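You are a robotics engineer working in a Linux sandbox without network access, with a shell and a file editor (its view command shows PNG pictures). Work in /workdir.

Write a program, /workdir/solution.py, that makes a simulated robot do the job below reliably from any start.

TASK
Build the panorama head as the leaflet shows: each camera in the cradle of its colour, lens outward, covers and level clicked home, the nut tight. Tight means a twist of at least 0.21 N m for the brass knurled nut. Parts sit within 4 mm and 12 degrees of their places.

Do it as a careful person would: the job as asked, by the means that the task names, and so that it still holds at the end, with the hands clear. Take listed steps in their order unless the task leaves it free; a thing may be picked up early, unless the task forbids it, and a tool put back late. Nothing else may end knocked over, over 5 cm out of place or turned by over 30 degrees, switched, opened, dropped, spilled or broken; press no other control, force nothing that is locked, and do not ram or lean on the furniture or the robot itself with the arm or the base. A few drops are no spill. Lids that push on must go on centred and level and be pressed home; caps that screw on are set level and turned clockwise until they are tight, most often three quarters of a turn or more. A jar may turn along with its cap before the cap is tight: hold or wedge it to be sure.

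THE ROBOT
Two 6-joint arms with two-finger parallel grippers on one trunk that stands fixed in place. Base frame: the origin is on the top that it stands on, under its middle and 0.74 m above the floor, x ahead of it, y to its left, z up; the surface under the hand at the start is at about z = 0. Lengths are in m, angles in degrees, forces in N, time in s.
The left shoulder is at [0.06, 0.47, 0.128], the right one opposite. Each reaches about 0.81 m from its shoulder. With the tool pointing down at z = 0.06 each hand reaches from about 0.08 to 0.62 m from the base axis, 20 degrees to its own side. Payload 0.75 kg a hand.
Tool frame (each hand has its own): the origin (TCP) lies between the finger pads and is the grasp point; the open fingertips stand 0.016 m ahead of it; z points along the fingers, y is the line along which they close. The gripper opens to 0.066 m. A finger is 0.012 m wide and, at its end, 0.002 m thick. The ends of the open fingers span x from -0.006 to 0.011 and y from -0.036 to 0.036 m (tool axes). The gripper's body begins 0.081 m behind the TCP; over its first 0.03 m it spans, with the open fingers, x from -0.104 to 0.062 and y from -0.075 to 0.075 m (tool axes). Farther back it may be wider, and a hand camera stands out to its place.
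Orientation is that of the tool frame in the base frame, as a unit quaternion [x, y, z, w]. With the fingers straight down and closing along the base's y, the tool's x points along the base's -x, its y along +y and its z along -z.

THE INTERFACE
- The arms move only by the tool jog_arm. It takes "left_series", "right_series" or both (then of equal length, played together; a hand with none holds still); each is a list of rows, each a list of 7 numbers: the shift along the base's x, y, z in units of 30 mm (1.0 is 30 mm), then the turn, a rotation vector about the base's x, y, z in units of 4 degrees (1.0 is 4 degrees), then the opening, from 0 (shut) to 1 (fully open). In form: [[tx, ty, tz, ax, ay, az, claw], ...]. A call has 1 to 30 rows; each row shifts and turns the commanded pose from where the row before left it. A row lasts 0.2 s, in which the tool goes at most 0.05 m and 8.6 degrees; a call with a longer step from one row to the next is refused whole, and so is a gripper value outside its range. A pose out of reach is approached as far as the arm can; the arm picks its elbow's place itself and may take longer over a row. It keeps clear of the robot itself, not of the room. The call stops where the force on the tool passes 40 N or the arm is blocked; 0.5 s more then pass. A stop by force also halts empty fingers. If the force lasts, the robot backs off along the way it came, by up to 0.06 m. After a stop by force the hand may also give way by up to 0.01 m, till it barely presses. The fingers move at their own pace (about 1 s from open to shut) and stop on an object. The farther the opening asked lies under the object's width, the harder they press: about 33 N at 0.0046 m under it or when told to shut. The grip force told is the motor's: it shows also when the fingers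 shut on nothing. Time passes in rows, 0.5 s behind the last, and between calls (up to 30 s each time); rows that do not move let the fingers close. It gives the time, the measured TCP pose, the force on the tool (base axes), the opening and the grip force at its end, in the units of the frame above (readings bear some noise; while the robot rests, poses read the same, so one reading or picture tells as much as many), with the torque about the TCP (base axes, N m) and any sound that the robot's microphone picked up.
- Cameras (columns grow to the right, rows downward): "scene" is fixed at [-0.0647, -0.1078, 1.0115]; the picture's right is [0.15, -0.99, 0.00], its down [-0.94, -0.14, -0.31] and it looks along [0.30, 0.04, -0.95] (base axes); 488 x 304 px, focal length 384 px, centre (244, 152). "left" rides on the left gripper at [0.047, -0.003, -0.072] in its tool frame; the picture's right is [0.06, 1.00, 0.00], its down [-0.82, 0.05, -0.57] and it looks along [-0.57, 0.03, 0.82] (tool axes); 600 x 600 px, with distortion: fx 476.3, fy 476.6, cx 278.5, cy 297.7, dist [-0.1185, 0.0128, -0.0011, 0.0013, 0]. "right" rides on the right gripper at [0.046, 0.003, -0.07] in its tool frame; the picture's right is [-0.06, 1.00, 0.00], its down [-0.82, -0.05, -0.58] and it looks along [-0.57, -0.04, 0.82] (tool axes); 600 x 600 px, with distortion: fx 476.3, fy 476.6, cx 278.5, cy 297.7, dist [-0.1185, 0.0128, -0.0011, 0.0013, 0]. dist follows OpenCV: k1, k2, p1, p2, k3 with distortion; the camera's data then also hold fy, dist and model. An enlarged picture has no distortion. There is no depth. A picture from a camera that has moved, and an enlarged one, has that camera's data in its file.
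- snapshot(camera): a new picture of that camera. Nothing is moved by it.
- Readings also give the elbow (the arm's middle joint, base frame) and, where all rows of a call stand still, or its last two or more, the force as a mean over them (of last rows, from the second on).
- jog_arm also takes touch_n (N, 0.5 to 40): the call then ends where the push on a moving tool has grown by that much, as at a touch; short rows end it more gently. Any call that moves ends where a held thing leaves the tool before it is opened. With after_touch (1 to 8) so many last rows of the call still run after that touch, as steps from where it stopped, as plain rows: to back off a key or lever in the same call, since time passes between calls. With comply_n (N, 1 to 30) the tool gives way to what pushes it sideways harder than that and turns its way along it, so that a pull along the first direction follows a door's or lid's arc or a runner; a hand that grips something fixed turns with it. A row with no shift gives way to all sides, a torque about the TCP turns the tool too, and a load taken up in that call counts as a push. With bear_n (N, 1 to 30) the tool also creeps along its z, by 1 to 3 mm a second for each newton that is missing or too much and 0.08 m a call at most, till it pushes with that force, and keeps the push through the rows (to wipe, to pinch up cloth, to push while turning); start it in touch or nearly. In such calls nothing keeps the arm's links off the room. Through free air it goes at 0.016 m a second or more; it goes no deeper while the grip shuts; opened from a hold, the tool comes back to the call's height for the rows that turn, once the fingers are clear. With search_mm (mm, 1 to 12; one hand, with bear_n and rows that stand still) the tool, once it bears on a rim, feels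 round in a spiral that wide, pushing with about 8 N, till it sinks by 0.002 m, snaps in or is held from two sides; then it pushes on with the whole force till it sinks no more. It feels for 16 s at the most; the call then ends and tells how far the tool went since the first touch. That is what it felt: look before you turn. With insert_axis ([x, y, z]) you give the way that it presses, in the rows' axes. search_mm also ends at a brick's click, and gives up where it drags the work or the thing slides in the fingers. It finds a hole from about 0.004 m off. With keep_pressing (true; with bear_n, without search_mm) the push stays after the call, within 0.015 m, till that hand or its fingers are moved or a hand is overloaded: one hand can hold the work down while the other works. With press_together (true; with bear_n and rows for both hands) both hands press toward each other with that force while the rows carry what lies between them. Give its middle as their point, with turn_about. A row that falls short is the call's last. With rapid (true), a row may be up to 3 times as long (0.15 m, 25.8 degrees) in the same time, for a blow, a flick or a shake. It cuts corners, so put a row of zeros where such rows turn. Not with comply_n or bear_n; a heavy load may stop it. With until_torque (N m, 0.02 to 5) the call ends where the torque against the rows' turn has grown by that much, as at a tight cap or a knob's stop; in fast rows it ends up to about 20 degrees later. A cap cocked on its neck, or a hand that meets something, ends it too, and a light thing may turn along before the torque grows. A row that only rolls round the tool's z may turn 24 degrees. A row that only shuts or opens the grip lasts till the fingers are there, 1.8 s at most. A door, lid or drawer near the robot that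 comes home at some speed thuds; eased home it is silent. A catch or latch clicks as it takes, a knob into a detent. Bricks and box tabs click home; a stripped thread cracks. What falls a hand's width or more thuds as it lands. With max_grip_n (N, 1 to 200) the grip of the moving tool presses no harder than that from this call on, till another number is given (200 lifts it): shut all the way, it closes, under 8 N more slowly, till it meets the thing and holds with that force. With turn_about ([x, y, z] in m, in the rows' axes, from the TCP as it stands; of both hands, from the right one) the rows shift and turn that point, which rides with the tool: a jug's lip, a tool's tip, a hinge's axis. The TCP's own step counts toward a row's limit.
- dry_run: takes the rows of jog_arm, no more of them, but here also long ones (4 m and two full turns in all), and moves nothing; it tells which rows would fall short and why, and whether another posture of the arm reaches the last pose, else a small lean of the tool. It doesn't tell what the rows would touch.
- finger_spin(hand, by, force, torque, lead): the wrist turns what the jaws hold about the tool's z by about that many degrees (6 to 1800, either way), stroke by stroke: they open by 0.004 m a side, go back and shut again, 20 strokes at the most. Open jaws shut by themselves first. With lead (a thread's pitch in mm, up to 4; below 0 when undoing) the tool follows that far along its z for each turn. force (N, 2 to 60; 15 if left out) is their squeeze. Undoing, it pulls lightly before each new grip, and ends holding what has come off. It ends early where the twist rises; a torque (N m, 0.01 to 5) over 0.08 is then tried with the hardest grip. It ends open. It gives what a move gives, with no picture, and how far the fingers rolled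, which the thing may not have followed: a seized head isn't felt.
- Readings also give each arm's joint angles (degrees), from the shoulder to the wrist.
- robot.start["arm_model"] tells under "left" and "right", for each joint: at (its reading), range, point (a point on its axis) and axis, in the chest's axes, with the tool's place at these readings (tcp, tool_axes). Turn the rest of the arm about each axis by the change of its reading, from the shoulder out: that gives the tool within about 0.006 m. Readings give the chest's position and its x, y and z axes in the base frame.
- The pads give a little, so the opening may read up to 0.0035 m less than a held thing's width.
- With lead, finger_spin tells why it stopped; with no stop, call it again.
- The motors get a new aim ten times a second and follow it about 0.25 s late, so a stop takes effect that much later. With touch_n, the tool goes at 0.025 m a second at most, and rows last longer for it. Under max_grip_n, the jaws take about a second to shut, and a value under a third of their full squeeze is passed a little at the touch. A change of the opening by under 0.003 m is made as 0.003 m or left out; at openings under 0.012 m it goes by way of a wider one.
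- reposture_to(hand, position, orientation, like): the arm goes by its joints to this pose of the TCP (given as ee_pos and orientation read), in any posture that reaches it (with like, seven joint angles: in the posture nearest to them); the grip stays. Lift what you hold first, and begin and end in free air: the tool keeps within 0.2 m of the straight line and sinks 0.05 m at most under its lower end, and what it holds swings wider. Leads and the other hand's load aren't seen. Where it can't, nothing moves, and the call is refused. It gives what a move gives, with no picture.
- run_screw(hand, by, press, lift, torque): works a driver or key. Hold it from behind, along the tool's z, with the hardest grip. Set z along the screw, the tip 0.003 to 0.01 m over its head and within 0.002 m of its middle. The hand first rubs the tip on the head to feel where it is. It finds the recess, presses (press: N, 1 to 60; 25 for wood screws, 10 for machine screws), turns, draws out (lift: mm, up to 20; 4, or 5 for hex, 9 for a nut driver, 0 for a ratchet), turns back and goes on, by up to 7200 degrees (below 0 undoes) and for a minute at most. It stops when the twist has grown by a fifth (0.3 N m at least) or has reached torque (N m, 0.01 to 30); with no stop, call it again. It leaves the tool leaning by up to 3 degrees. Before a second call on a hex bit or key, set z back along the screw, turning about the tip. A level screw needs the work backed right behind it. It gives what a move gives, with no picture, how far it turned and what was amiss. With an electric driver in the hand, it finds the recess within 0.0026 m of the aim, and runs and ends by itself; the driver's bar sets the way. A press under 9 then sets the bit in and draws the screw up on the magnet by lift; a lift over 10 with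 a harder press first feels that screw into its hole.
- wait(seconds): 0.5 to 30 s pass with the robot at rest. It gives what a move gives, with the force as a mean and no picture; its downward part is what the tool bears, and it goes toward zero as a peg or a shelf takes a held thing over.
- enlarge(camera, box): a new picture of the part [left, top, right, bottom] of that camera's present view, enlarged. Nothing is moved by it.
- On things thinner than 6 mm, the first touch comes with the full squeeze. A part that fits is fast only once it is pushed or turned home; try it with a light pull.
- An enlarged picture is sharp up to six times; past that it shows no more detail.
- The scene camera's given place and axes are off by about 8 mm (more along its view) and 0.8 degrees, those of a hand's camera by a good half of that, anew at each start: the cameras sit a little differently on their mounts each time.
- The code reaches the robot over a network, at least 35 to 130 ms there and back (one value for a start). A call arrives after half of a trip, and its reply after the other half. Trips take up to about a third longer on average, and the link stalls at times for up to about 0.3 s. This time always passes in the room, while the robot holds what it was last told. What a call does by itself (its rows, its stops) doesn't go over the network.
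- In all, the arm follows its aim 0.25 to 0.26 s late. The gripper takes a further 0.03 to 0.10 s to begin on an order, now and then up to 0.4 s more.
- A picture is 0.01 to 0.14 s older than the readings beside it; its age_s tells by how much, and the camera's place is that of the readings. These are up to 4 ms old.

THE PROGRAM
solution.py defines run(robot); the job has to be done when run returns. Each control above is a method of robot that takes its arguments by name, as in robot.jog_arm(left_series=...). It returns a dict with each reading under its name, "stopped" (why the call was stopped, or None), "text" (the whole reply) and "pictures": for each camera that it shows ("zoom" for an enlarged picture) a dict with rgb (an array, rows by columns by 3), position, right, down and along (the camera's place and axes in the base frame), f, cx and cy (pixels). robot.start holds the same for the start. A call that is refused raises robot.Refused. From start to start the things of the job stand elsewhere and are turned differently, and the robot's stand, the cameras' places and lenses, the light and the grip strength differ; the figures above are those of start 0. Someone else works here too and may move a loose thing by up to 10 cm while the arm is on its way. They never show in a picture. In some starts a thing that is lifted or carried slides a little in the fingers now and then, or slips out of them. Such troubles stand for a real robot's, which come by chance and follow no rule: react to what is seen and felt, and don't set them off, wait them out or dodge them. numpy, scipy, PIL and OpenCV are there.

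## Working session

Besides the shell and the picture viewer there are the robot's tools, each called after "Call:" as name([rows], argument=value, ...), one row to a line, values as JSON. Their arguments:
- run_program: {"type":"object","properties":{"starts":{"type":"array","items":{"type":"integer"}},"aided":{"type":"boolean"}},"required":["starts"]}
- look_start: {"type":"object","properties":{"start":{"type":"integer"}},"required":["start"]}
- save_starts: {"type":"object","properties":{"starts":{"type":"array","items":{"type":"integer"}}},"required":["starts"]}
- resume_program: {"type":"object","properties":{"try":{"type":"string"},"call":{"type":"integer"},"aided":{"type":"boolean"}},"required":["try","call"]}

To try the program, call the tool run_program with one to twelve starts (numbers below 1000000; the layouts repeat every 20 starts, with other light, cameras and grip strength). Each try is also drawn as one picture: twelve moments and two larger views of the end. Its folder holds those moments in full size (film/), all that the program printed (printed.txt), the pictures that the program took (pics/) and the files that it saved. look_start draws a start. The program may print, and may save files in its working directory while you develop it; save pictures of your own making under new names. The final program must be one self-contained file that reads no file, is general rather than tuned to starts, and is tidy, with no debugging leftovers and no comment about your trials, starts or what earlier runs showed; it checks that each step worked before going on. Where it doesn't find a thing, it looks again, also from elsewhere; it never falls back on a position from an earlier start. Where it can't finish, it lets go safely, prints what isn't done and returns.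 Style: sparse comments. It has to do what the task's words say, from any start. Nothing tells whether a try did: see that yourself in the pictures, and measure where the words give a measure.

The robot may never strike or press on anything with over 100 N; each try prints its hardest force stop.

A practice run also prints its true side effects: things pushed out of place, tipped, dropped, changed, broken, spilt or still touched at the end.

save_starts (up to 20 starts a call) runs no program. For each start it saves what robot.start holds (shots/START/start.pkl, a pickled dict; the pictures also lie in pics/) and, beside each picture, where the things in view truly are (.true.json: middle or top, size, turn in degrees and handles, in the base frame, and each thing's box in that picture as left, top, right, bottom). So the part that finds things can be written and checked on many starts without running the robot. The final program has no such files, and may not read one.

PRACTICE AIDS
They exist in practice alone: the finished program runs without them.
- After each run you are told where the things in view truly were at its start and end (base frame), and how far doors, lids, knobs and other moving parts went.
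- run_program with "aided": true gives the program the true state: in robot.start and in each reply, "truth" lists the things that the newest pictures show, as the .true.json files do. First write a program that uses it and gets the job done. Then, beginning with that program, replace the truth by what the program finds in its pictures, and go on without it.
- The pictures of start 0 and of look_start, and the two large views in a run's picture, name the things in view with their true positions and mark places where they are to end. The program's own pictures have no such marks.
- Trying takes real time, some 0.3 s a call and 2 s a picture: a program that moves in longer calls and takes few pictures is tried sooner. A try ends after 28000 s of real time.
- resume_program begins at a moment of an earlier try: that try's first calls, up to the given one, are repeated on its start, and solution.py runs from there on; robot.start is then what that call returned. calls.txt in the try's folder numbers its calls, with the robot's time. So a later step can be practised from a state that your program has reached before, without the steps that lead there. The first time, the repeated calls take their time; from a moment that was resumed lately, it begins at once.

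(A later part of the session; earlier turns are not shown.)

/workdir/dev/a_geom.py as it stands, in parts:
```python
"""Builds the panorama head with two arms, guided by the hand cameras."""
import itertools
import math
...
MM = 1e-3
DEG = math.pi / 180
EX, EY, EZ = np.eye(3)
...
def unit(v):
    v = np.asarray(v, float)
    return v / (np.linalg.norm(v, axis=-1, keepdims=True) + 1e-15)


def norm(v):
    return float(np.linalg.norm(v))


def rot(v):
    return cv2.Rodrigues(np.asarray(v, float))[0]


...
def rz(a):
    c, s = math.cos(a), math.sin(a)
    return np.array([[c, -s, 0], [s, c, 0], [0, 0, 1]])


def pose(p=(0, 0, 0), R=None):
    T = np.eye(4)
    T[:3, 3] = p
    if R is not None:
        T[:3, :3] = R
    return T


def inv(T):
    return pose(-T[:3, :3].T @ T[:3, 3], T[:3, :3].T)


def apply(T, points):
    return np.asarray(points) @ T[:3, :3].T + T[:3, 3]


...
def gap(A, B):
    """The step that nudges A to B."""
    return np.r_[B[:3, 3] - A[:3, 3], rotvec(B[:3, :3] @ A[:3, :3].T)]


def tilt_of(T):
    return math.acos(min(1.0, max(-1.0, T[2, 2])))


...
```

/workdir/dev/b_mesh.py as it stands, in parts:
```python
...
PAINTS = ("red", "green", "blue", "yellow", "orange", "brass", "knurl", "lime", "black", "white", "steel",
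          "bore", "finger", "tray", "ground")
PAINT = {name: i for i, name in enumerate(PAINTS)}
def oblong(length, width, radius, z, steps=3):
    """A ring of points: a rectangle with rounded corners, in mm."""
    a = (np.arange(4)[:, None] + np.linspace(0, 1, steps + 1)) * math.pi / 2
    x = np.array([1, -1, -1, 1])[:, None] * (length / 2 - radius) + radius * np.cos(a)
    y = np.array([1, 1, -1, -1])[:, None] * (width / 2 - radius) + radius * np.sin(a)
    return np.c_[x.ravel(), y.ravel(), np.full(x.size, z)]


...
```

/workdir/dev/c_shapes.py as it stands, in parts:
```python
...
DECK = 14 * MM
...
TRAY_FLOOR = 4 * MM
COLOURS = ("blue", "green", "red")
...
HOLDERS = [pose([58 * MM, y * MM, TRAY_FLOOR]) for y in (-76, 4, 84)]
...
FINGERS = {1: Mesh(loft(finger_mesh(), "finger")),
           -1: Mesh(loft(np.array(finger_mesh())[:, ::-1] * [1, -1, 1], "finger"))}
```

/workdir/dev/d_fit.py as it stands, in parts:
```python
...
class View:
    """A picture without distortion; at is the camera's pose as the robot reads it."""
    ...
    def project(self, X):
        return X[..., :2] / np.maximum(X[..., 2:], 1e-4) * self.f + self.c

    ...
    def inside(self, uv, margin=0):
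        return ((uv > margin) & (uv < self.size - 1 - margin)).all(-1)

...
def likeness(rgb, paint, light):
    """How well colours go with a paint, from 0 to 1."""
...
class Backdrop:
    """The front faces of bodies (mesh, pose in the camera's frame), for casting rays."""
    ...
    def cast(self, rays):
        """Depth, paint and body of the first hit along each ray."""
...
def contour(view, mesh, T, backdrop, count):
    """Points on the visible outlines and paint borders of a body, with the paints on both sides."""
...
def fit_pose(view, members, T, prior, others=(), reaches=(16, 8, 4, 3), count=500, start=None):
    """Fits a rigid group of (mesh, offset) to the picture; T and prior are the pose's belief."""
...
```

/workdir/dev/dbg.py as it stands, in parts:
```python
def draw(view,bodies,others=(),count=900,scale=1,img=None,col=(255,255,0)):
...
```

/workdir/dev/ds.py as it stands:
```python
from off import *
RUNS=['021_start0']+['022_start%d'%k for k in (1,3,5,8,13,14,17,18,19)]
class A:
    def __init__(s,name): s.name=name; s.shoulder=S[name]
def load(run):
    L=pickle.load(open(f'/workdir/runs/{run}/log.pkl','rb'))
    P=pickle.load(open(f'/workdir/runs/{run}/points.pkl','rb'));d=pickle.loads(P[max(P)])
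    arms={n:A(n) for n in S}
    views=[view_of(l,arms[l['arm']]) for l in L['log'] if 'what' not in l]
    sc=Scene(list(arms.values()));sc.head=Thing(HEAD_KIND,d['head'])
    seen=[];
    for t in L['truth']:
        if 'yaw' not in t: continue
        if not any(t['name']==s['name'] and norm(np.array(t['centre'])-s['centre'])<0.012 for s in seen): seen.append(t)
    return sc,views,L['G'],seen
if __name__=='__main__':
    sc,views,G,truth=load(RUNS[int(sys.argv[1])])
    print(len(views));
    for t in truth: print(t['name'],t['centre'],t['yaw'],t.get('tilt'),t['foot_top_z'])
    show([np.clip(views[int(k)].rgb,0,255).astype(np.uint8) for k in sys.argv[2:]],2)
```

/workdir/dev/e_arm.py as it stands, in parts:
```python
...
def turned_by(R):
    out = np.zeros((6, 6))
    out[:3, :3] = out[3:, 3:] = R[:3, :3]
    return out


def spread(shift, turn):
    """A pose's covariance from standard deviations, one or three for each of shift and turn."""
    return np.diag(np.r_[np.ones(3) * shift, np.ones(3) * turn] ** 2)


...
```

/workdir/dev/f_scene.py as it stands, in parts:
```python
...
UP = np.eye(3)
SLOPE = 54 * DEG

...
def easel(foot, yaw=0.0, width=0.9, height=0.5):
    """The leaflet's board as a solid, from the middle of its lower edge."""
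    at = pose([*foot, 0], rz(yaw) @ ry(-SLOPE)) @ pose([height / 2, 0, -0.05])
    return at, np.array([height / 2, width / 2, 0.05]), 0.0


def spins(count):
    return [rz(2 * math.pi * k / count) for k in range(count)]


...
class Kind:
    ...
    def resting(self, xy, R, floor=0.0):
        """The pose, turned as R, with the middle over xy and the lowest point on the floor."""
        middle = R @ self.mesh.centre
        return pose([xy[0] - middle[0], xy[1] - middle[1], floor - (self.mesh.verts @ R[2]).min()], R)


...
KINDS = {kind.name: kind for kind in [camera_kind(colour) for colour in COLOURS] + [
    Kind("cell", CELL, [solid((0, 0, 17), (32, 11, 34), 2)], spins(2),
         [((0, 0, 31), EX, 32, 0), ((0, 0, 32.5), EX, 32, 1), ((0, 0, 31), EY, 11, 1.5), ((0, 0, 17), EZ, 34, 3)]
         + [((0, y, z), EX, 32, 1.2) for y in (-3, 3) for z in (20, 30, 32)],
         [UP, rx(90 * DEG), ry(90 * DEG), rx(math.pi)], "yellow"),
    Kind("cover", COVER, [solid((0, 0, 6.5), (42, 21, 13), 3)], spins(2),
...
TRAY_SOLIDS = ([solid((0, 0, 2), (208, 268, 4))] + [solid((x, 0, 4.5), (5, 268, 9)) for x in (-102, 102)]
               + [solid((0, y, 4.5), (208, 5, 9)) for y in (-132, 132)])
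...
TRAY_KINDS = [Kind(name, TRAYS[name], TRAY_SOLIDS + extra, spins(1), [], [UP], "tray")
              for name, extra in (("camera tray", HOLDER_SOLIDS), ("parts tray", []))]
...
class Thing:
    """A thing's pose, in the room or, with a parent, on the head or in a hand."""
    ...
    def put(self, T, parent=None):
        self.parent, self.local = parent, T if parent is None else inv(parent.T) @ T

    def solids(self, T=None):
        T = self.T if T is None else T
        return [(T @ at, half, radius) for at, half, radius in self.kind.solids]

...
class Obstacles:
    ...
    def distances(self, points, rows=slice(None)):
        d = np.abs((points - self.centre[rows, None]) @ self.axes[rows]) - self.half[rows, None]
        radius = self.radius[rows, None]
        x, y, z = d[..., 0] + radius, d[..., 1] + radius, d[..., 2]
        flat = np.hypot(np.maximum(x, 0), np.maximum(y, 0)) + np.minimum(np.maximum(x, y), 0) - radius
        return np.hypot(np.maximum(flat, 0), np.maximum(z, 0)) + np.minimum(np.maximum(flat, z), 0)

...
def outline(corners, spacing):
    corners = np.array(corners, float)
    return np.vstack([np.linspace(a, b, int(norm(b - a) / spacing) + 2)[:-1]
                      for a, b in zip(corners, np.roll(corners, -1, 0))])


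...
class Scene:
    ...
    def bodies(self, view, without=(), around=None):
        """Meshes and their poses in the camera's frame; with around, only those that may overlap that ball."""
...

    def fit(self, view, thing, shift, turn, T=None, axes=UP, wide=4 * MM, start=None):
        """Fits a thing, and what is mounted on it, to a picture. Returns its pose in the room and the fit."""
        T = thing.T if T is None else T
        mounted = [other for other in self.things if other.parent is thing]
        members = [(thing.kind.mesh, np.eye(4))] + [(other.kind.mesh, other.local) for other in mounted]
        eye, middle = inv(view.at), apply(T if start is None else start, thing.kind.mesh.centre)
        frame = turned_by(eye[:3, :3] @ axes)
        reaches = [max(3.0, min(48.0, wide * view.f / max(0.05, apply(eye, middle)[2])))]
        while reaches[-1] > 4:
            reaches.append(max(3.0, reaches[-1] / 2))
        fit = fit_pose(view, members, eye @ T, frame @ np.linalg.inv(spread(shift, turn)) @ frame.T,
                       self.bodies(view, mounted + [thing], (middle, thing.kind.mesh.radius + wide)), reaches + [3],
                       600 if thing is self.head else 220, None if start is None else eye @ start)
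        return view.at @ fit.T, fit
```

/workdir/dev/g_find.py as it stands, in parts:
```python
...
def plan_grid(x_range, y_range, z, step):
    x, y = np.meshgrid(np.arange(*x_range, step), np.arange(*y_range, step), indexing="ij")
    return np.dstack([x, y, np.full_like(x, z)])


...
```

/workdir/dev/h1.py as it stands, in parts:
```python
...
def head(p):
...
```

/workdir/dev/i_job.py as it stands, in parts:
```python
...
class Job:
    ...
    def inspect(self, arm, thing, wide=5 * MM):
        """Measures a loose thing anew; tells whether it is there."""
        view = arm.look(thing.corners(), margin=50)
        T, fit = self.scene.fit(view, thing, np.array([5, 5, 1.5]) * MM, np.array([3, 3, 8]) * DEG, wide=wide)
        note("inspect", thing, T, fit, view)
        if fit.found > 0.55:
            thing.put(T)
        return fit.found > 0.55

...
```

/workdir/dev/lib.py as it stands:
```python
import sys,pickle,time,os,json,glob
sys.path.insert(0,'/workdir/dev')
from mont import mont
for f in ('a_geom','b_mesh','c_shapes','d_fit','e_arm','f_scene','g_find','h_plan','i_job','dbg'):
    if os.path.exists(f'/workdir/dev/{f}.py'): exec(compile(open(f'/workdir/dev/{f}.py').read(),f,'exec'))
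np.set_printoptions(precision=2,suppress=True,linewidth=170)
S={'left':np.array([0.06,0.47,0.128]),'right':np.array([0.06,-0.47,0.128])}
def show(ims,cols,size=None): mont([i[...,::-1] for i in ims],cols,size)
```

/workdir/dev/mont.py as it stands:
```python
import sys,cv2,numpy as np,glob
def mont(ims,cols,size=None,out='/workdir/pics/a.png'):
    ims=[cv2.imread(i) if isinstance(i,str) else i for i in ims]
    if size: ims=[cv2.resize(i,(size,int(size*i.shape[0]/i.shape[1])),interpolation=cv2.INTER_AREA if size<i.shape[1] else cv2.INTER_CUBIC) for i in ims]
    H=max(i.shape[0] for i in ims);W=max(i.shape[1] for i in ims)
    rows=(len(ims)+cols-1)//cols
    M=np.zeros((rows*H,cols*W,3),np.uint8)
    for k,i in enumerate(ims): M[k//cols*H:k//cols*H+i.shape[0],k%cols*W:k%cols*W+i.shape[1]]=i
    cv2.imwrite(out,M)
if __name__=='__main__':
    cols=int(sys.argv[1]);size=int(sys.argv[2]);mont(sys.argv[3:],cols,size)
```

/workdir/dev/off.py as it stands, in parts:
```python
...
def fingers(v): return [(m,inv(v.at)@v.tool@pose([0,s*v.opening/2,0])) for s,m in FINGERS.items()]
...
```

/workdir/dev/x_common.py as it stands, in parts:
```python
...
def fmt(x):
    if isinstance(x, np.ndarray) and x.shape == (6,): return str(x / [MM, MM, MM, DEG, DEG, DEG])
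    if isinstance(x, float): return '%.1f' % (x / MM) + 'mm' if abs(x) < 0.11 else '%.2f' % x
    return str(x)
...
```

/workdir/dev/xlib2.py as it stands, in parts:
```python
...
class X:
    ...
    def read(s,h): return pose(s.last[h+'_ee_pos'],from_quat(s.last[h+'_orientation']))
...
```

View /workdir/pics/a.png

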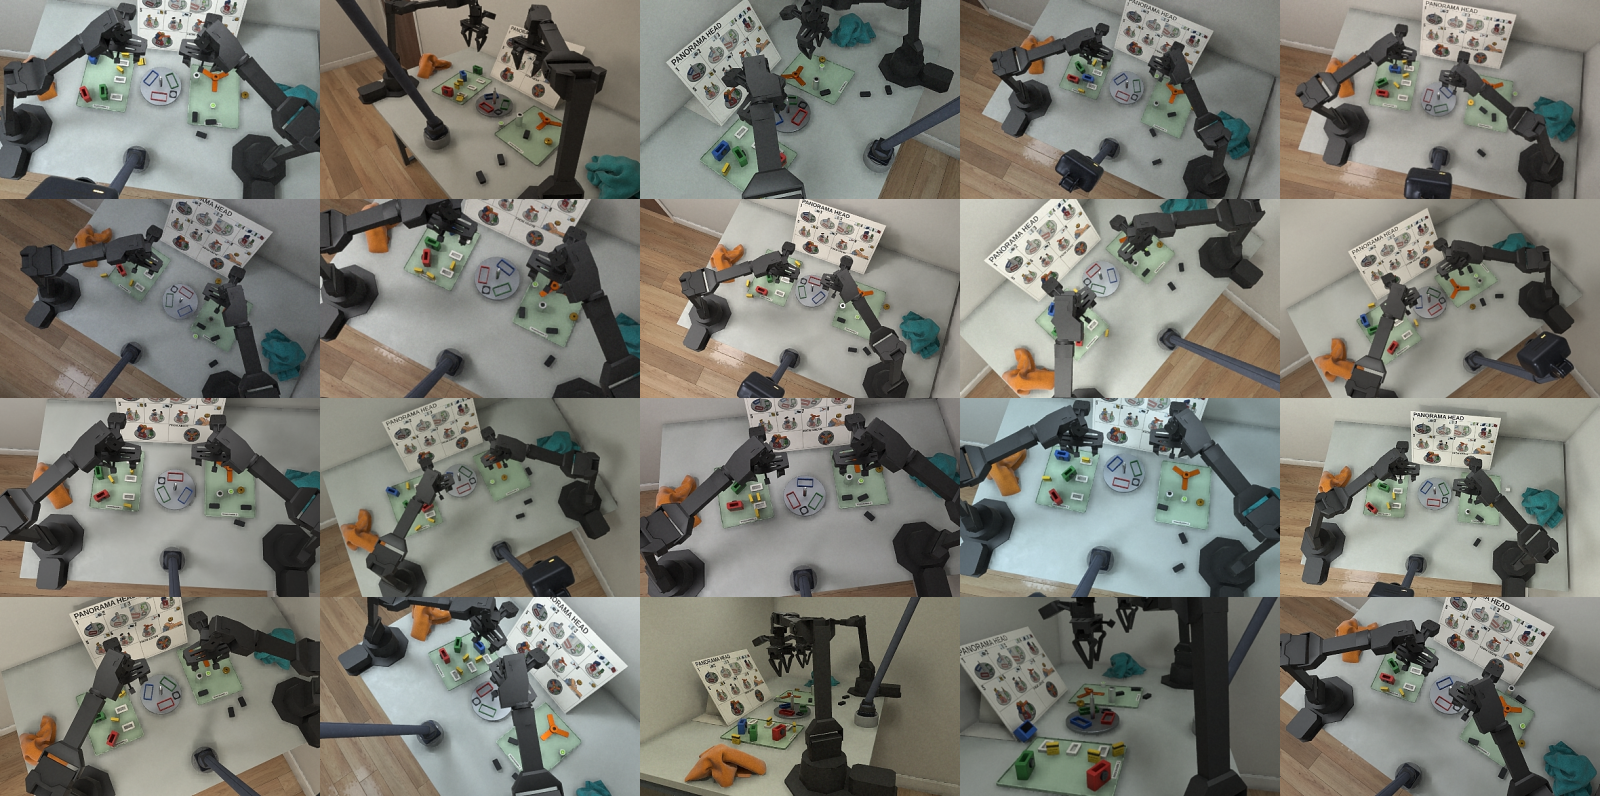

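```bash
cd /workdir/dev && python - <<'E'
import re
s=open('f_scene.py').read()
old=s[s.index("    def fit(self, view, thing, shift"):]
new='''    def fit(self, view, thing, doubt, wide=4 * MM, start=None):
        """Fits a thing, and what is mounted on it, to a picture. Returns its pose in the room and the fit."""
        mounted = [other for other in self.things if other.parent is thing]
        members = [(thing.kind.mesh, np.eye(4))] + [(other.kind.mesh, other.local) for other in mounted]
        eye, middle = inv(view.at), apply(thing.T if start is None else start, thing.kind.mesh.centre)
        frame = turned_by(eye)
        reaches = [max(3.0, min(48.0, wide * view.f / max(0.05, apply(eye, middle)[2])))]
        while reaches[-1] > 4:
            reaches.append(max(3.0, reaches[-1] / 2))
        fit = fit_pose(view, members, eye @ thing.T, frame @ np.linalg.inv(doubt) @ frame.T,
                       self.bodies(view, mounted + [thing], (middle, thing.kind.mesh.radius + wide)), reaches + [3],
                       600 if thing.kind.mesh.radius > 0.08 else 220, None if start is None else eye @ start)
        return view.at @ fit.T, fit

    def fuse(self, views, thing, doubt, wide):
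        """Fits a thing to several pictures in turn; returns the share of its outline that they show."""
        for view in views:
            T, fit = self.fit(view, thing, doubt, wide)
            if fit.found > 0.45:
                thing.put(T)
                frame = turned_by(view.at)
                doubt = np.linalg.inv(np.linalg.inv(doubt) + frame @ fit.information @ frame.T / 2)
        fits = [self.fit(view, thing, spread(0.4 * MM, 0.3 * DEG), 0)[1] for view in views]
        return sum(fit.found * fit.points for fit in fits) / (sum(fit.points for fit in fits) + 5)

    def floor(self, xy):
        """The height of the flat surface under a point."""
        for tray in self.trays:
            if (np.abs(apply(inv(tray.T), [*xy, 0])[:2]) < [0.1, 0.13]).all():
                return TRAY_FLOOR
        return DECK if norm(xy - self.head.T[:2, 3]) < 0.087 else 0.0
'''
s=s.replace(old,new); open('f_scene.py','w').write(s)
s=open('e_arm.py').read()
s=s.replace('''def spread(shift, turn):
    """A pose's covariance from standard deviations, one or three for each of shift and turn."""
    return np.diag(np.r_[np.ones(3) * shift, np.ones(3) * turn] ** 2)''','''def spread(shift, turn, axes=np.eye(3)):
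    """A pose's covariance from standard deviations, one or three for each of shift and turn."""
    return turned_by(axes) @ np.diag(np.r_[np.ones(3) * shift, np.ones(3) * turn] ** 2) @ turned_by(axes).T''')
open('e_arm.py','w').write(s)
s=open('i_job.py').read()
s=s.replace("np.array([5, 5, 1.5]) * MM, np.array([3, 3, 8]) * DEG, wide=wide)","spread(np.array([5, 5, 1.5]) * MM, np.array([3, 3, 8]) * DEG), wide)")
open('i_job.py','w').write(s)
E
cat >> g_find.py <<'E'


def find_leaflet(views):
    """The leaflet's board: the slope on which the pictures' fine detail agrees."""
    step = 4 * MM
    feet, sides, ups = np.arange(0.42, 0.64, step / 2), np.arange(-0.44, 0.44, step), np.arange(0.01, 0.15, step)
    x, y, s = np.meshgrid(feet, sides, ups, indexing="ij")
    points = np.stack([x + s * math.cos(SLOPE), y, s * math.sin(SLOPE)], -1).reshape(len(feet), -1, 3)
    total, squares, count = np.zeros((3, *points.shape[:2]), np.float32)
    for view in views:
        grey = np.log(view.rgb.mean(2) + 20)
        detail = np.tanh((cv2.GaussianBlur(grey, (0, 0), 2) - cv2.GaussianBlur(grey, (0, 0), 6)) / 0.05)
        X = apply(inv(view.at), points)
        uv = view.project(X).astype(np.float32)
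        free = cv2.remap(view.free, uv[..., 0] / 2, uv[..., 1] / 2, cv2.INTER_NEAREST) * (X[..., 2] > 0.05)
        value = cv2.remap(detail, uv[..., 0], uv[..., 1], cv2.INTER_LINEAR) * free
        total, squares, count = total + value, squares + value ** 2, count + free
    agreed = ((total ** 2 - squares) / (count * (count - 1) + 2)).reshape(x.shape).mean(2)
    window = np.ones(int(0.42 / step))
    best = (0.0, None)
    for yaw, k in itertools.product(np.arange(-12, 12.1, 0.5) * DEG, range(len(feet))):
        rows = np.clip(np.round(k - sides * math.tan(yaw) * 2 / step).astype(int), 0, len(feet) - 1)
        sums = np.convolve(agreed[rows, np.arange(len(sides))], window, "same") / len(window)
        if sums.max() > best[0]:
            middle = np.mean(sides[sums > 0.985 * sums.max()])
            best = (sums.max(), easel([feet[k] - middle * math.tan(yaw), middle], yaw, 0.45))
    return best[1], best[0]


MARKS = {"cell": ["yellow"], "cover": ["black"], "clamp": ["orange"], "nut": ["brass"], "level": ["lime", "edge"],
         "tube": ["bore", "edge"], **{colour + " camera": [colour] for colour in COLOURS}}
LAYERS = PAINTS[:PAINT["finger"]] + ("edge", "tray")


def evidence(view):
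    """At half size, how far each pixel speaks for or against each paint and an edge, from -1 to 1."""
    rgb = cv2.resize(view.rgb, None, fx=0.5, fy=0.5, interpolation=cv2.INTER_AREA)
    like = {paint: likeness(rgb, paint, view.light) for paint in LAYERS[:PAINT["bore"]]}
    like["brass"] = like["knurl"] = np.maximum(like["brass"], like["knurl"])
    like["white"], like["steel"] = 0.5 * like["white"], 0.25 + 0.25 * like["steel"]
    like["bore"] = np.clip((0.62 - rgb.mean(2) / view.light) / 0.25, 0, 1)
    logs = np.log(cv2.GaussianBlur(rgb, (0, 0), 0.7) + 20)
    slope = np.hypot(cv2.Sobel(logs, -1, 1, 0), cv2.Sobel(logs, -1, 0, 1)).max(2) / 8
    like["edge"] = 0.25 + 0.75 * np.clip((slope - 0.015) / 0.05, 0, 1)
    green = cv2.GaussianBlur(logs[..., 1] - (logs[..., 0] + logs[..., 2]) / 2, (0, 0), 1.2)
    like["tray"] = np.clip((green - 0.02) / 0.04, 0, 1)
    return np.array([np.round(200 * like[layer] - 100) for layer in LAYERS], np.int8)


def directions(count):
    k = np.arange(count) + 0.5
    z, turn = 1 - 2 * k / count, k * math.pi * (3 - math.sqrt(5))
    return np.c_[np.sqrt(1 - z * z) * np.cos(turn), np.sqrt(1 - z * z) * np.sin(turn), z]


WAYS = directions(240)


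@functools.cache
def aspects(mesh):
    """For each way of looking at a mesh: points on it about its centre, their layers and the area of each."""
    distance, size = 0.35, 48
    view = View(dict(rgb=np.zeros((4 * size, 4 * size, 3)), f=1.85 * size * distance / mesh.radius, cx=2 * size, cy=2 * size,
                     right=EX, down=EY, along=EZ, position=np.zeros(3)))
    rays = view.rays(np.mgrid[:size, :size].reshape(2, -1).T * 4.0)
    points, layers, areas = [], [], []
    for way in WAYS:
        R = rot(unit(np.cross(way, -EZ)) * math.acos(-way[2]))
        T = pose(distance * EZ - R @ mesh.centre, R)
        backdrop = Backdrop([(mesh, T)])
        depth, paint, body = backdrop.cast(rays)
        hits = np.flatnonzero(body == 0)
        some = hits[(np.arange(64) * 0.618034 % 1 * len(hits)).astype(int)]
        rim = contour(view, mesh, T, backdrop, 64).points
        points.append(np.vstack([apply(inv(T), rays[some] * depth[some, None]), rim[np.arange(32) * len(rim) // 32]]) - mesh.centre)
        layers.append(np.r_[paint[some], [LAYERS.index("edge")] * 32])
        area = len(hits) * (4 * distance / view.f) ** 2
        areas.append(np.r_[[area / 64] * 64, [math.sqrt(area) * 10 * MM / 32] * 32])
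    return np.array(points, np.float32), np.array(layers), np.array(areas, np.float32) / MM ** 2


def rotations(vectors):
    angle = np.linalg.norm(vectors, axis=1)[:, None, None] + 1e-9
    K = np.cross(vectors[:, None], -UP) / angle
    return UP + np.sin(angle) * K + (1 - np.cos(angle)) * K @ K


class Search:
    """Finds things in a set of calibrated pictures."""

    def __init__(self, scene):
        self.scene, self.views = scene, []
        self.random = np.random.default_rng(0)

    def add(self, view):
        view.evidence, view.free = evidence(view), np.ones((view.size[1] // 2, view.size[0] // 2), np.float32)
        for side, mesh in FINGERS.items():
            self.blank(view, apply(view.tool @ pose([0, side * view.opening / 2, 0]), mesh.verts), 4)
        self.views.append(view)
        self.hide(self.scene.fixtures + self.scene.head.solids()[1:], [view])
        for thing in self.scene.things:
            self.hide(thing.solids(), [view])
        for tray in self.scene.trays:
            self.hide(tray.solids()[len(TRAY_SOLIDS):], [view], ["edge"])

    @staticmethod
    def blank(view, points, margin, layers=None):
        X = apply(inv(view.at), points)
        X = X[X[:, 2] > 0.005]
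        if len(X) > 2:
            mask = np.zeros(view.free.shape, np.uint8)
            hull = cv2.convexHull(np.clip(view.project(X) / 2, -9999, 9999).astype(np.int32))
            cv2.polylines(cv2.fillConvexPoly(mask, hull, 1), [hull], True, 1, 2 * margin)
            for k in range(len(LAYERS)) if layers is None else map(LAYERS.index, layers):
                view.evidence[k] *= mask == 0
            view.free *= mask == 0 if layers is None else 1

    def hide(self, solids, views=None, layers=None):
        """What is known counts neither for nor against anything else."""
        for at, half, radius in solids:
            heights = np.linspace(-half[2], half[2], 2 + int(half[2] / 0.02))
            points = apply(at, np.vstack([oblong(2 * half[0], 2 * half[1], radius, z) for z in heights]))
            for view in views or self.views:
                self.blank(view, points, 1, layers)

    def votes(self, grid, layer, blur=0.0):
        """How well the pictures agree that a layer shows at the points of a grid."""
        total, count = np.zeros((2, *grid.shape[:2]), np.float32)
        for view in self.views:
            X = apply(inv(view.at), grid)
            u, v = np.moveaxis((view.project(X) / 2 - 0.25).astype(np.float32), -1, 0)
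            image = view.evidence[LAYERS.index(layer)].astype(np.float32) / 100
            weight = (X[..., 2] > 0.03) * np.minimum(0.35 / np.linalg.norm(X, axis=-1), 1) ** 2
            total += cv2.remap(cv2.GaussianBlur(image, (0, 0), blur) if blur else image, u, v, cv2.INTER_LINEAR) * weight
            count += cv2.remap(view.free, u, v, cv2.INTER_LINEAR) * weight
        return total / (count + 0.7)

    def witnesses(self, middle, radius, count):
        """The pictures that show a place best."""
        def worth(view):
            X = apply(inv(view.at), middle + 0.7 * radius * WAYS[::12])
            uv = view.project(X)
            uv = uv[view.inside(uv, 1) & (X[:, 2] > 0.03)].astype(int) // 2
            return (view.free[uv[:, 1], uv[:, 0]].sum() / len(X)) ** 2 * min(0.3 / norm(X[0]), 1.2)
        ranked = sorted(((worth(view), k) for k, view in enumerate(self.views)), reverse=True)
        return [self.views[k] for value, k in ranked[:count] if value > 0.12]

    def find_trays(self):
        step = 4 * MM
        grid = plan_grid((0, 0.7), (-0.55, 0.55), TRAY_FLOOR, step)
        votes, found = self.votes(grid, "tray"), []
        x, y = (np.mgrid[:99, :99] - 49) * step
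        scores = []
        for yaw in np.arange(0, 180, 3) * DEG:
            out = np.maximum(np.abs(x * math.cos(yaw) + y * math.sin(yaw)) - 0.1035,
                             np.abs(y * math.cos(yaw) - x * math.sin(yaw)) - 0.1335)
            kernel = np.where(out < 0, 0.2 + np.exp(out / 0.02), -np.exp(-out / 0.012))
            scores.append(cv2.filter2D(votes, -1, kernel / np.abs(kernel).sum(), borderType=cv2.BORDER_CONSTANT))
        scores = np.array(scores)
        for _ in TRAY_KINDS:
            k, i, j = np.unravel_index(scores.argmax(), scores.shape)
            if scores[k, i, j] > 0.3:
                found.append(pose([*grid[i, j, :2], 0], rz(3 * k * DEG)))
            scores[:, np.linalg.norm(grid - grid[i, j], axis=2) < 0.2] = 0
        frames = np.array([apply(at, oblong(42, 21, 2, 10) * MM) for at in HOLDERS])
        options = [(self.votes(apply(T @ pose(R=R), frames), "tray").mean(), k, T @ pose(R=R))
                   for k, T in enumerate(found) for R in spins(2)]
        _, first, turned = min(options, key=lambda option: option[0], default=(0, 0, None))
        for k, T in enumerate(found):
            tray = Thing(TRAY_KINDS[0], turned) if k == first else Thing(TRAY_KINDS[1], T)
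            views = self.witnesses(tray.middle, 0.17, 6)
            for wide in (8 * MM, 3 * MM):
                self.scene.fuse(views, tray, spread(np.array([5, 5, 0.1]) * MM, np.array([0.05, 0.05, 2]) * DEG), wide)
            self.scene.trays.append(tray)
            self.hide(tray.solids()[len(TRAY_SOLIDS):], None, ["edge"])

    def seeds(self, kind, count):
        """Points where the kind's colours show from all sides."""
        grids = np.array([plan_grid((-0.05, 0.66), (-0.56, 0.56), z * MM, 4 * MM) for z in (8, 16, 26, 40, 60)])
        allowed = Obstacles([self.scene.leaflet]).distances(grids.reshape(-1, 3))[0].reshape(grids.shape[:3]) > 2 * MM
        for layer in MARKS[kind.name]:
            votes = np.array([cv2.GaussianBlur(self.votes(grid, layer), (0, 0), 2.5 if layer == "edge" else 1.0)
                              for grid in grids]) + 1
            if layer == "bore":
                votes -= np.array([cv2.GaussianBlur(plane, (0, 0), 5) for plane in votes]) - 0.3
            votes *= allowed
            for _ in range(count):
                index = np.unravel_index(votes.argmax(), votes.shape)
                if votes[index] > 1:
                    yield grids[index]
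                votes[:, np.linalg.norm(grids[0, ..., :2] - grids[index][:2], axis=2) < 16 * MM] = 0

    def scores(self, mesh, middles, turns, views):
        """The area, in square mm, that speaks for each pose less what speaks against it."""
        points, layers, areas = aspects(mesh)
        total = 0.0
        for view in views:
            eye = inv(view.at)
            way = (((view.at[:3, 3] - middles)[:, None] @ turns)[:, 0] @ WAYS.T).argmax(1)
            X = points[way] @ (eye[:3, :3] @ turns).transpose(0, 2, 1).astype(np.float32) + apply(eye, middles)[:, None]
            uv = view.project(X)
            u, v = np.moveaxis((np.clip(uv, 0, view.size - 1) / 2 + 0.25).astype(int), -1, 0)
            total = total + (view.evidence[layers[way], v, u] * view.inside(uv) * areas[way]).sum(1)
        return total / (100 * len(views))

    def climb(self, mesh, middles, turns, views, level):
        """Improves many poses by random steps and keeps the best; level ones only slide and spin."""
        scores = self.scores(mesh, middles, turns, views)
        for size in np.geomspace(1, 0.15, 16):
            keep = np.argsort(-scores)[:max(24, int(0.7 * len(scores)))]
            middles, turns, scores = middles[keep], turns[keep], scores[keep]
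            for _ in range(1 + 100 // len(keep)):
                steps = self.random.normal(0, size, (len(keep), 6)) * ([1, 1, 0, 0, 0, 1] if level else 1)
                steps *= self.random.random((len(keep), 1))
                moved, turned = middles + steps[:, :3] * 6 * MM, rotations(steps[:, 3:] * 14 * DEG) @ turns
                new = self.scores(mesh, moved, turned, views)
                up = new > scores
                middles[up], turns[up], scores[up] = moved[up], turned[up], new[up]
        best = scores.argmax()
        return pose(middles[best] - turns[best] @ mesh.centre, turns[best]), scores[best]

    def guesses(self, kind, seed, views):
        """The best pose for each way in which the kind can lie at a place, and the best of any tilt."""
        mesh, found = kind.mesh, []
        for rest in kind.rests:
            turns = np.array([R @ rest for R in spins(24)] * 2)
            middles = np.tile(apply(kind.resting(seed, rest, self.scene.floor(seed[:2])), mesh.centre), (48, 1))
            middles[24:, :2] += self.random.normal(0, 0.3 * mesh.radius, (24, 2))
            found.append(self.climb(mesh, middles, turns, views, True))
        turns = rotations(WAYS[self.random.integers(len(WAYS), size=600)] * self.random.random((600, 1)) ** 0.4 * math.pi)
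        return found, self.climb(mesh, seed + self.random.normal(0, 0.2 * mesh.radius, (600, 3)), turns, views, False)
E
sed -i 's/^import itertools/import functools\nimport itertools/' a_geom.py
cat > q1.py <<'E'
from ds import *
for run in RUNS:
    sc,views,G,truth=load(run);t0=time.time()
    s=Search(sc)
    for v in views: s.add(v)
    t1=time.time();lf,score=find_leaflet(views);t2=time.time();sc.leaflet=lf
    s.find_trays();t3=time.time()
    foot=apply(inv(G)@lf[0],[-lf[1][0],0,0.05]);yaw=math.degrees(math.atan2(-lf[0][0,1],lf[0][1,1]))
    t=[t for t in truth if 'leaflet' in t['name']][:1]
    print(run,'%.1f %.1f %.1f'%(t1-t0,t2-t1,t3-t2),'leaflet %.3f'%score,foot/MM,'%.1f'%yaw,[(t['centre'][0]-0.0965,t['centre'][1],t['yaw']) for t in t])
    for tr in sc.trays:
        T=inv(G)@tr.T;t=min((t for t in truth if 'tray' in t['name']),key=lambda t:norm(t['centre']-T[:3,3]))
        print('   ',tr.kind.name,t['name'],(T[:2,3]-t['centre'][:2])/MM,'%.1f'%math.degrees(math.atan2(T[1,0],T[0,0])),t['yaw'])
E
python q1.py
```

```text
021_start0 2.1 1.3 0.8 leaflet 0.239 [ 484.9 -152.6    0. ] 1.5 [(0.49549999999999994, -0.128, -89.0)]
    parts tray green clamp parts tray [2.6 2.3] 92.4 -88.0
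    camera tray green camera tray [-1.3 -1.7] -87.6 -90.0
022_start1 1.8 1.3 0.9 leaflet 0.213 [483.7 -13.7   0. ] -0.5 [(0.49649999999999994, 0.0, -90.0)]
    parts tray green clamp parts tray [-1.4 -1.3] 87.2 -90.0
    camera tray green camera tray [ 2.  -3.3] -77.8 -78.0
022_start3 2.1 1.3 1.0 leaflet 0.223 [477.3 -12.    0. ] -2.5 [(0.49049999999999994, -0.011, -92.0)]
    parts tray green clamp parts tray [-1.9 -1.2] 87.1 -90.0
    camera tray green camera tray [ 0.4 -6.1] -85.7 -86.0
022_start5 1.8 1.2 1.0 leaflet 0.247 [540.7 -46.4   0. ] 0.5 []
    parts tray green clamp parts tray [-2.9 -0.5] 92.7 -90.0
    camera tray green camera tray [-1.5 -2.5] -93.3 -94.0
022_start8 1.9 1.2 0.9 leaflet 0.301 [540.9  33.2   0. ] -0.0 [(0.5505, 0.056, -90.0)]
    parts tray green clamp parts tray [-1.5 -0.3] 92.5 -90.0
    camera tray green camera tray [ 2.6 -2.3] -87.5 -90.0
022_start13 1.8 1.2 0.9 leaflet 0.186 [470.4 -95.7   0. ] -4.0 [(0.48449999999999993, -0.079, -92.0)]
    parts tray green clamp parts tray [-1.2 -0.5] 86.9 -90.0
    camera tray green camera tray [ 1.6 -3.4] -93.1 -91.0
022_start14 2.2 1.3 0.9 leaflet 0.288 [ 517.2 -139.8    0. ] 1.0 [(0.5295, -0.119, -89.0)]
    parts tray green clamp parts tray [-1.5 -1. ] 92.9 -90.0
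    camera tray green camera tray [ 1.4 -2. ] -87.1 -89.0
022_start17 1.9 1.2 0.9 leaflet 0.214 [519.    4.3   0. ] -1.5 [(0.5305, 0.025, -91.0)]
    parts tray green clamp parts tray [3.4 7.7] 89.7 -90.0
    camera tray green camera tray [-6.  -6.3] -89.9 -90.0
022_start18 1.9 1.3 1.0 leaflet 0.266 [537.2 -64.    0. ] 0.5 [(0.5495, -0.053, -90.0)]
    parts tray green clamp parts tray [-3.4  1. ] 87.0 -90.0
    camera tray green camera tray [-3.3 -5. ] -90.0 -90.0
022_start19 1.9 1.3 0.9 leaflet 0.256 [542.1  65.3   0. ] 0.5 [(0.5515, 0.053, -89.0)]
    parts tray green clamp parts tray [ 0.1 -0.7] 87.3 -90.0
    camera tray green camera tray [ 1.4 -6.6] -75.2 -75.0
```

```bash
cd /workdir/dev && cat > q2.py <<'E'
from ds import *
sc,views,G,truth=load(RUNS[int(sys.argv[1])])
s=Search(sc)
for v in views: s.add(v)
grid = plan_grid((0, 0.7), (-0.55, 0.55), TRAY_FLOOR, 0.002)
vo=s.votes(grid,'tray')
s.find_trays()
ims=[np.dstack([np.clip(vo*127+128,0,255).astype(np.uint8)]*3)]
tr=sc.trays[0]
for v in s.witnesses(tr.middle,0.17,3):
    T,fit=sc.fit(v,tr,spread(np.array([5, 5, 0.1]) * MM, np.array([0.05, 0.05, 2]) * DEG),8*MM);print(fit.found,fit.points,fmt(gap(tr.T,T)))
    ims.append(draw(v,[(tr.kind.mesh,inv(v.at)@T)],fingers(v),count=400))
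show(ims,2,600)
E
python q2.py 7
```

```text
0.1601123595505618 356 [ 1.5 -2.4 -0.  -0.  -0.  -0.1]
0.2372093023255814 215 [-10.2  -1.1  -0.    0.    0.   -1.4]
0.2119205298013245 302 [ 1.4 -1.8 -0.  -0.  -0.  -0.1]
```

View /workdir/pics/a.png

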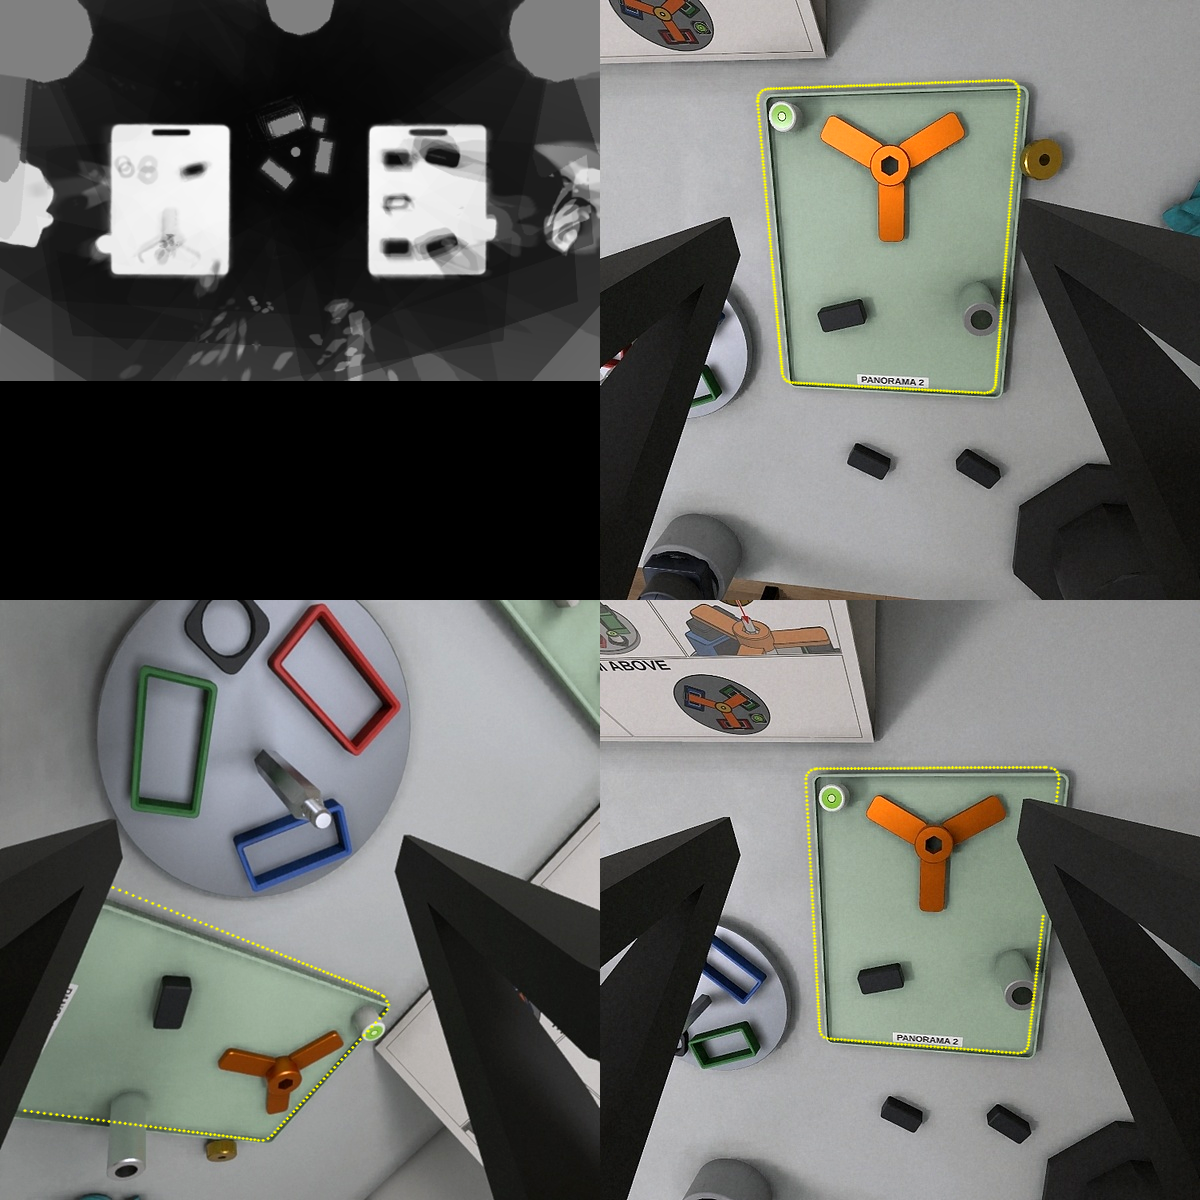

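```bash
cd /workdir/dev && cat > q3.py <<'E'
from ds import *
import lib
for run in RUNS[:3]+RUNS[7:9]:
    sc,views,G,truth=load(run)
    s=Search(sc)
    for v in views: s.add(v)
    t=[t for t in truth if 'leaflet' in t['name']][:1];o=[]
    for sl in (56,59,61,63,65,68):
        lib.SLOPE=sl*DEG
        lf,score=find_leaflet(views)
        foot=apply(inv(G)@lf[0],[-lf[1][0],0,0.05]);o.append('%d: %.3f %.0f'%(sl,score,(foot[0]-t[0]['centre'][0]+0.0965)/MM))
    print(o)
E
python q3.py
```

```text
['56: 0.277 -9', '59: 0.315 -3', '61: 0.315 -1', '63: 0.288 3', '65: 0.260 6', '68: 0.220 12']
['56: 0.262 -11', '59: 0.327 -5', '61: 0.316 -3', '63: 0.277 1', '65: 0.221 5', '68: 0.166 8']
['56: 0.279 -9', '59: 0.336 -3', '61: 0.336 -2', '63: 0.294 2', '65: 0.243 6', '68: 0.193 10']
['56: 0.256 -9', '59: 0.298 -5', '61: 0.301 -2', '63: 0.268 2', '65: 0.232 4', '68: 0.180 11']
['56: 0.307 -10', '59: 0.337 -5', '61: 0.333 -1', '63: 0.302 3', '65: 0.270 7', '68: 0.225 11']
```

```bash
cd /workdir/dev && sed -i 's/^SLOPE = 54 \* DEG/SLOPE = 60 * DEG/' f_scene.py && python - <<'E'
s=open('g_find.py').read()
s=s.replace("middle], yaw, 0.45))","middle], yaw, 0.48))")
a=s.index("    def find_trays(self):");b=s.index("    def seeds(self")
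s=s[:a]+'''    def find_trays(self):
        step = 3 * MM
        grid = plan_grid((0, 0.7), (-0.5, 0.5), 6 * MM, step)
        votes, found = self.votes(grid, "tray"), []
        insets = np.array([-16, -6, -2, 2, 6, 16, 40])
        rings = np.array([outline(oblong(1, 1, 0, 0, 1)[::2], 0.07) * [213 - 2 * d, 273 - 2 * d, 0] for d in insets]) * MM

        def score(middles, turns):
            places = (rings.reshape(-1, 3) @ turns.transpose(0, 2, 1) + middles[:, None] - grid[0, 0]) / step
            values = cv2.remap(votes, *places[..., 1::-1].astype(np.float32).transpose(2, 0, 1), cv2.INTER_LINEAR)
            return (values.reshape(len(turns), len(insets), -1).mean(2) * np.sign(insets)).mean(1)

        broad = cv2.GaussianBlur(votes + 1, (0, 0), 0.06 / step, borderType=cv2.BORDER_CONSTANT)
        for _ in TRAY_KINDS:
            seed = grid[np.unravel_index(broad.argmax(), broad.shape)]
            middles = (seed + self.random.normal(0, 0.015, (360, 3))) * [1, 1, 0]
            middle, R, value = self.climb(score, middles, np.array(spins(360)), True)
            if value > 0.4:
                found.append(pose(middle, R))
            broad[np.linalg.norm(grid - middle, axis=2) < 0.22] = 0
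        frames = np.array([apply(at, oblong(42, 21, 2, 10) * MM) for at in HOLDERS])
        options = [(self.votes(apply(T @ pose(R=R), frames), "tray").mean(), k, T @ pose(R=R))
                   for k, T in enumerate(found) for R in spins(2)]
        _, first, holding = min(options, key=lambda option: option[0], default=(0, 0, None))
        self.scene.trays = [Thing(TRAY_KINDS[0], holding) if k == first else Thing(TRAY_KINDS[1], T) for k, T in enumerate(found)]
        for tray in self.scene.trays:
            self.hide(tray.solids()[1:], None, ["edge"])

'''+s[b:]
s=s.replace('''self.hide(tray.solids()[len(TRAY_SOLIDS):], [view], ["edge"])''','''self.hide(tray.solids()[1:], [view], ["edge"])''')
a=s.index("    def climb(self")
s=s[:a]+'''    def climb(self, score, middles, turns, level):
        """Improves many poses by random steps and keeps the best; level ones only slide and spin."""
        scores = score(middles, turns)
        for size in np.geomspace(1, 0.15, 16):
            keep = np.argsort(-scores)[:max(24, int(0.7 * len(scores)))]
            middles, turns, scores = middles[keep], turns[keep], scores[keep]
            for _ in range(1 + 50 // len(keep)):
                steps = self.random.normal(0, size, (len(keep), 6)) * ([1, 1, 0, 0, 0, 1] if level else 1)
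                steps *= self.random.random((len(keep), 2)).repeat(3, 1)
                moved, turned = middles + steps[:, :3] * 6 * MM, rotations(steps[:, 3:] * 14 * DEG) @ turns
                new = score(moved, turned)
                up = new > scores
                middles[up], turns[up], scores[up] = moved[up], turned[up], new[up]
        best = scores.argmax()
        return middles[best], turns[best], scores[best]

    def guesses(self, kind, seed, views):
        """The best pose for each way in which the kind can lie at a place, and the best of any tilt."""
        mesh, found = kind.mesh, []
        score = functools.partial(self.scores, mesh, views=views)
        for rest in kind.rests:
            turns = np.array([R @ rest for R in spins(24)] * 3)
            middles = np.tile(apply(kind.resting(seed, rest, self.scene.floor(seed[:2])), mesh.centre), (72, 1))
            middles[24:, :2] += self.random.normal(0, 0.3 * mesh.radius, (48, 2))
            found.append(self.climb(score, middles, turns, True))
        turns = rotations(WAYS[self.random.integers(len(WAYS), size=600)] * self.random.random((600, 1)) ** 0.4 * math.pi)
        found.append(self.climb(score, seed + self.random.normal(0, 0.2 * mesh.radius, (600, 3)), turns, False))
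        return [(pose(middle - R @ mesh.centre, R), value) for middle, R, value in found]
'''
open('g_find.py','w').write(s)
E
cat >> ds.py <<'E'
def truths(truth,G):
    o=[]
    for t in truth:
        n=t['name'];last=n.split()[-1];key=n.split()[0]+' camera' if last=='camera' else last
        if key in KINDS: o.append((key,apply(G,t['centre']),t['yaw'],t.get('tilt')))
    return o
def desc(kind,T,tr):
    c=apply(T,kind.mesh.centre);t=min(tr,key=lambda t:norm(t[1]-c))
    return '%s d%.0f tilt %.0f/%s yaw %.0f/%.0f'%(t[0] if t[0]!=kind.name else '=',norm(t[1]-c)/MM,tilt_of(T)/DEG,t[3],math.atan2(T[1,0],T[0,0])/DEG,t[2])
E
cat > q4.py <<'E'
from ds import *
for run in [RUNS[int(k)] for k in sys.argv[1].split(',')]:
    sc,views,G,truth=load(run);tr=truths(truth,G)
    s=Search(sc)
    for v in views: s.add(v)
    sc.leaflet=find_leaflet(views)[0];s.find_trays();print(run)
    for t_ in sc.trays:
        T=inv(G)@t_.T;t=min((t for t in truth if 'tray' in t['name']),key=lambda t:norm(t['centre']-T[:3,3]))
        print('   ',t_.kind.name,t['name'],(T[:2,3]-t['centre'][:2])/MM,'%.1f'%math.degrees(math.atan2(T[1,0],T[0,0])),t['yaw'])
    for kind in KINDS.values():
        t0=time.time();seeds=list(s.seeds(kind,4 if kind.name in('cell','cover') else 2));t1=time.time()
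        for seed in seeds:
            w=s.witnesses(seed,kind.mesh.radius,6)
            if not w: continue
            g=s.guesses(kind,seed,w);T,v=max(g[:-1],key=lambda g:g[1])
            print('  ',kind.name,(seed/MM).round(),len(w),[int(x[1]) for x in g],desc(kind,T,tr),'| free',desc(kind,g[-1][0],tr))
        print('   time %.1f %.1f'%(t1-t0,time.time()-t1))
E
python q4.py 0
```

```text
021_start0
    parts tray green clamp parts tray [-0.6 -0.5] -88.1 -88.0
    camera tray green camera tray [ 0.6 -0.1] -90.4 -90.0
   blue camera [390. 264.  40.] 6 [2312, 1054, 43, 1440, 1148, 1910, 1488] = d1 tilt 0/0 yaw -6/-6 | free = d9 tilt 166/0 yaw 165/-6
   blue camera [426. 260.  40.] 6 [2360, 1072, 197, 1595, 1583, 1906, 2206] = d0 tilt 0/0 yaw -5/-6 | free = d1 tilt 7/0 yaw -4/-6
   time 0.4 1.7
   green camera [266. 188.  40.] 6 [2477, 1046, 332, 1777, 1872, 2346, 2031] = d0 tilt 0/0 yaw 18/15 | free = d3 tilt 162/0 yaw -164/15
   green camera [234. 176.  40.] 6 [2458, 1008, 309, 1742, 1902, 2262, 1906] = d1 tilt 0/0 yaw 17/15 | free = d8 tilt 95/0 yaw 144/15
   time 0.4 1.8
   red camera [214. 244.  40.] 6 [1571, 214, -472, 1123, 1329, 1460, 1343] = d1 tilt 0/0 yaw -143/-147 | free = d4 tilt 107/0 yaw 36/-147
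   red camera [230. 256.  40.] 6 [1489, 114, -236, 1132, 1304, 1505, 1287] = d1 tilt 180/0 yaw 33/-147 | free = d12 tilt 155/0 yaw -152/-147
   time 0.4 1.7
   cell [422.  60.   8.] 6 [469, 1129, 592, 518, 1029] = d1 tilt 90/90 yaw 16/16 | free = d6 tilt 76/90 yaw 16/16
   cell [ 334. -404.    8.] 6 [227, 440, 316, 295, 537] nut d6 tilt 90/0 yaw 22/-33 | free nut d9 tilt 127/0 yaw -116/-33
   cell [438. 120.   8.] 6 [678, 153, 535, 547, 501] = d1 tilt 0/0 yaw 92/-90 | free = d10 tilt 170/0 yaw -88/-90
   cell [442. 136.   8.] 6 [638, 113, 546, 554, 535] = d1 tilt 0/0 yaw 95/-90 | free = d5 tilt 20/0 yaw -81/-90
   time 0.4 1.9
   cover [ 214. -204.    8.] 6 [977, 799, 422, 981] = d1 tilt 0/0 yaw 8/4 | free = d3 tilt 33/0 yaw -179/4
   cover [ 194. -280.    8.] 6 [928, 774, 236, 931] = d1 tilt 0/0 yaw 99/100 | free = d3 tilt 38/0 yaw -78/100
   cover [ 198. -204.   16.] 6 [974, 798, 423, 966] = d2 tilt 0/0 yaw -175/4 | free = d5 tilt 60/0 yaw -173/4
   cover [ 190. -264.    8.] 6 [921, 770, 265, 896] = d2 tilt 0/0 yaw 100/100 | free = d4 tilt 158/0 yaw 100/100
   time 0.5 1.6
   clamp [ 410. -304.    8.] 6 [2752, 1709, 2705] = d1 tilt 0/0 yaw -87/-88 | free = d24 tilt 6/0 yaw 31/-88
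   clamp [ 378. -276.    8.] 6 [3004, 2046, 2172] = d1 tilt 0/0 yaw -88/-88 | free = d22 tilt 163/0 yaw -152/-88
   time 0.4 1.2
   nut [422.  60.   8.] 6 [740, 734, 608, 781] cell d5 tilt 0/90 yaw -104/16 | free cell d4 tilt 29/90 yaw -73/16
   nut [ 334. -404.    8.] 6 [872, 846, 706, 854] = d1 tilt 0/0 yaw -50/-33 | free = d1 tilt 10/0 yaw 37/-33
   time 0.4 1.4
   level [ 262. -272.   26.] 6 [238, 21, 18, 230] = d0 tilt 0/0 yaw 179/-142 | free = d4 tilt 12/0 yaw -6/-142
   level [ 390. -272.    8.] 6 [-115, 19, 24, 28] clamp d41 tilt 180/0 yaw -106/-88 | free clamp d29 tilt 156/0 yaw 39/-88
   level [406. 260.  40.] 6 [-214, -54, -79, -49] blue camera d43 tilt 90/0 yaw -99/-6 | free blue camera d41 tilt 132/0 yaw 129/-6
   time 0.8 1.5
   tube [ 218. -204.    8.] 6 [128, 241, 383] cover d9 tilt 90/0 yaw -78/4 | free cover d14 tilt 138/0 yaw 87/4
   tube [ 370. -188.   60.] 6 [346, 56, 207] = d0 tilt 0/0 yaw 29/-92 | free = d7 tilt 171/0 yaw 96/-92
   tube [ 390. -272.    8.] 6 [38, 112, 261] clamp d22 tilt 90/0 yaw -163/-88 | free clamp d22 tilt 146/0 yaw 76/-88
   tube [406. 260.  40.] 6 [76, 12, 191] blue camera d10 tilt 0/0 yaw -102/-6 | free blue camera d10 tilt 7/0 yaw -169/-6
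   time 0.8 1.7
```

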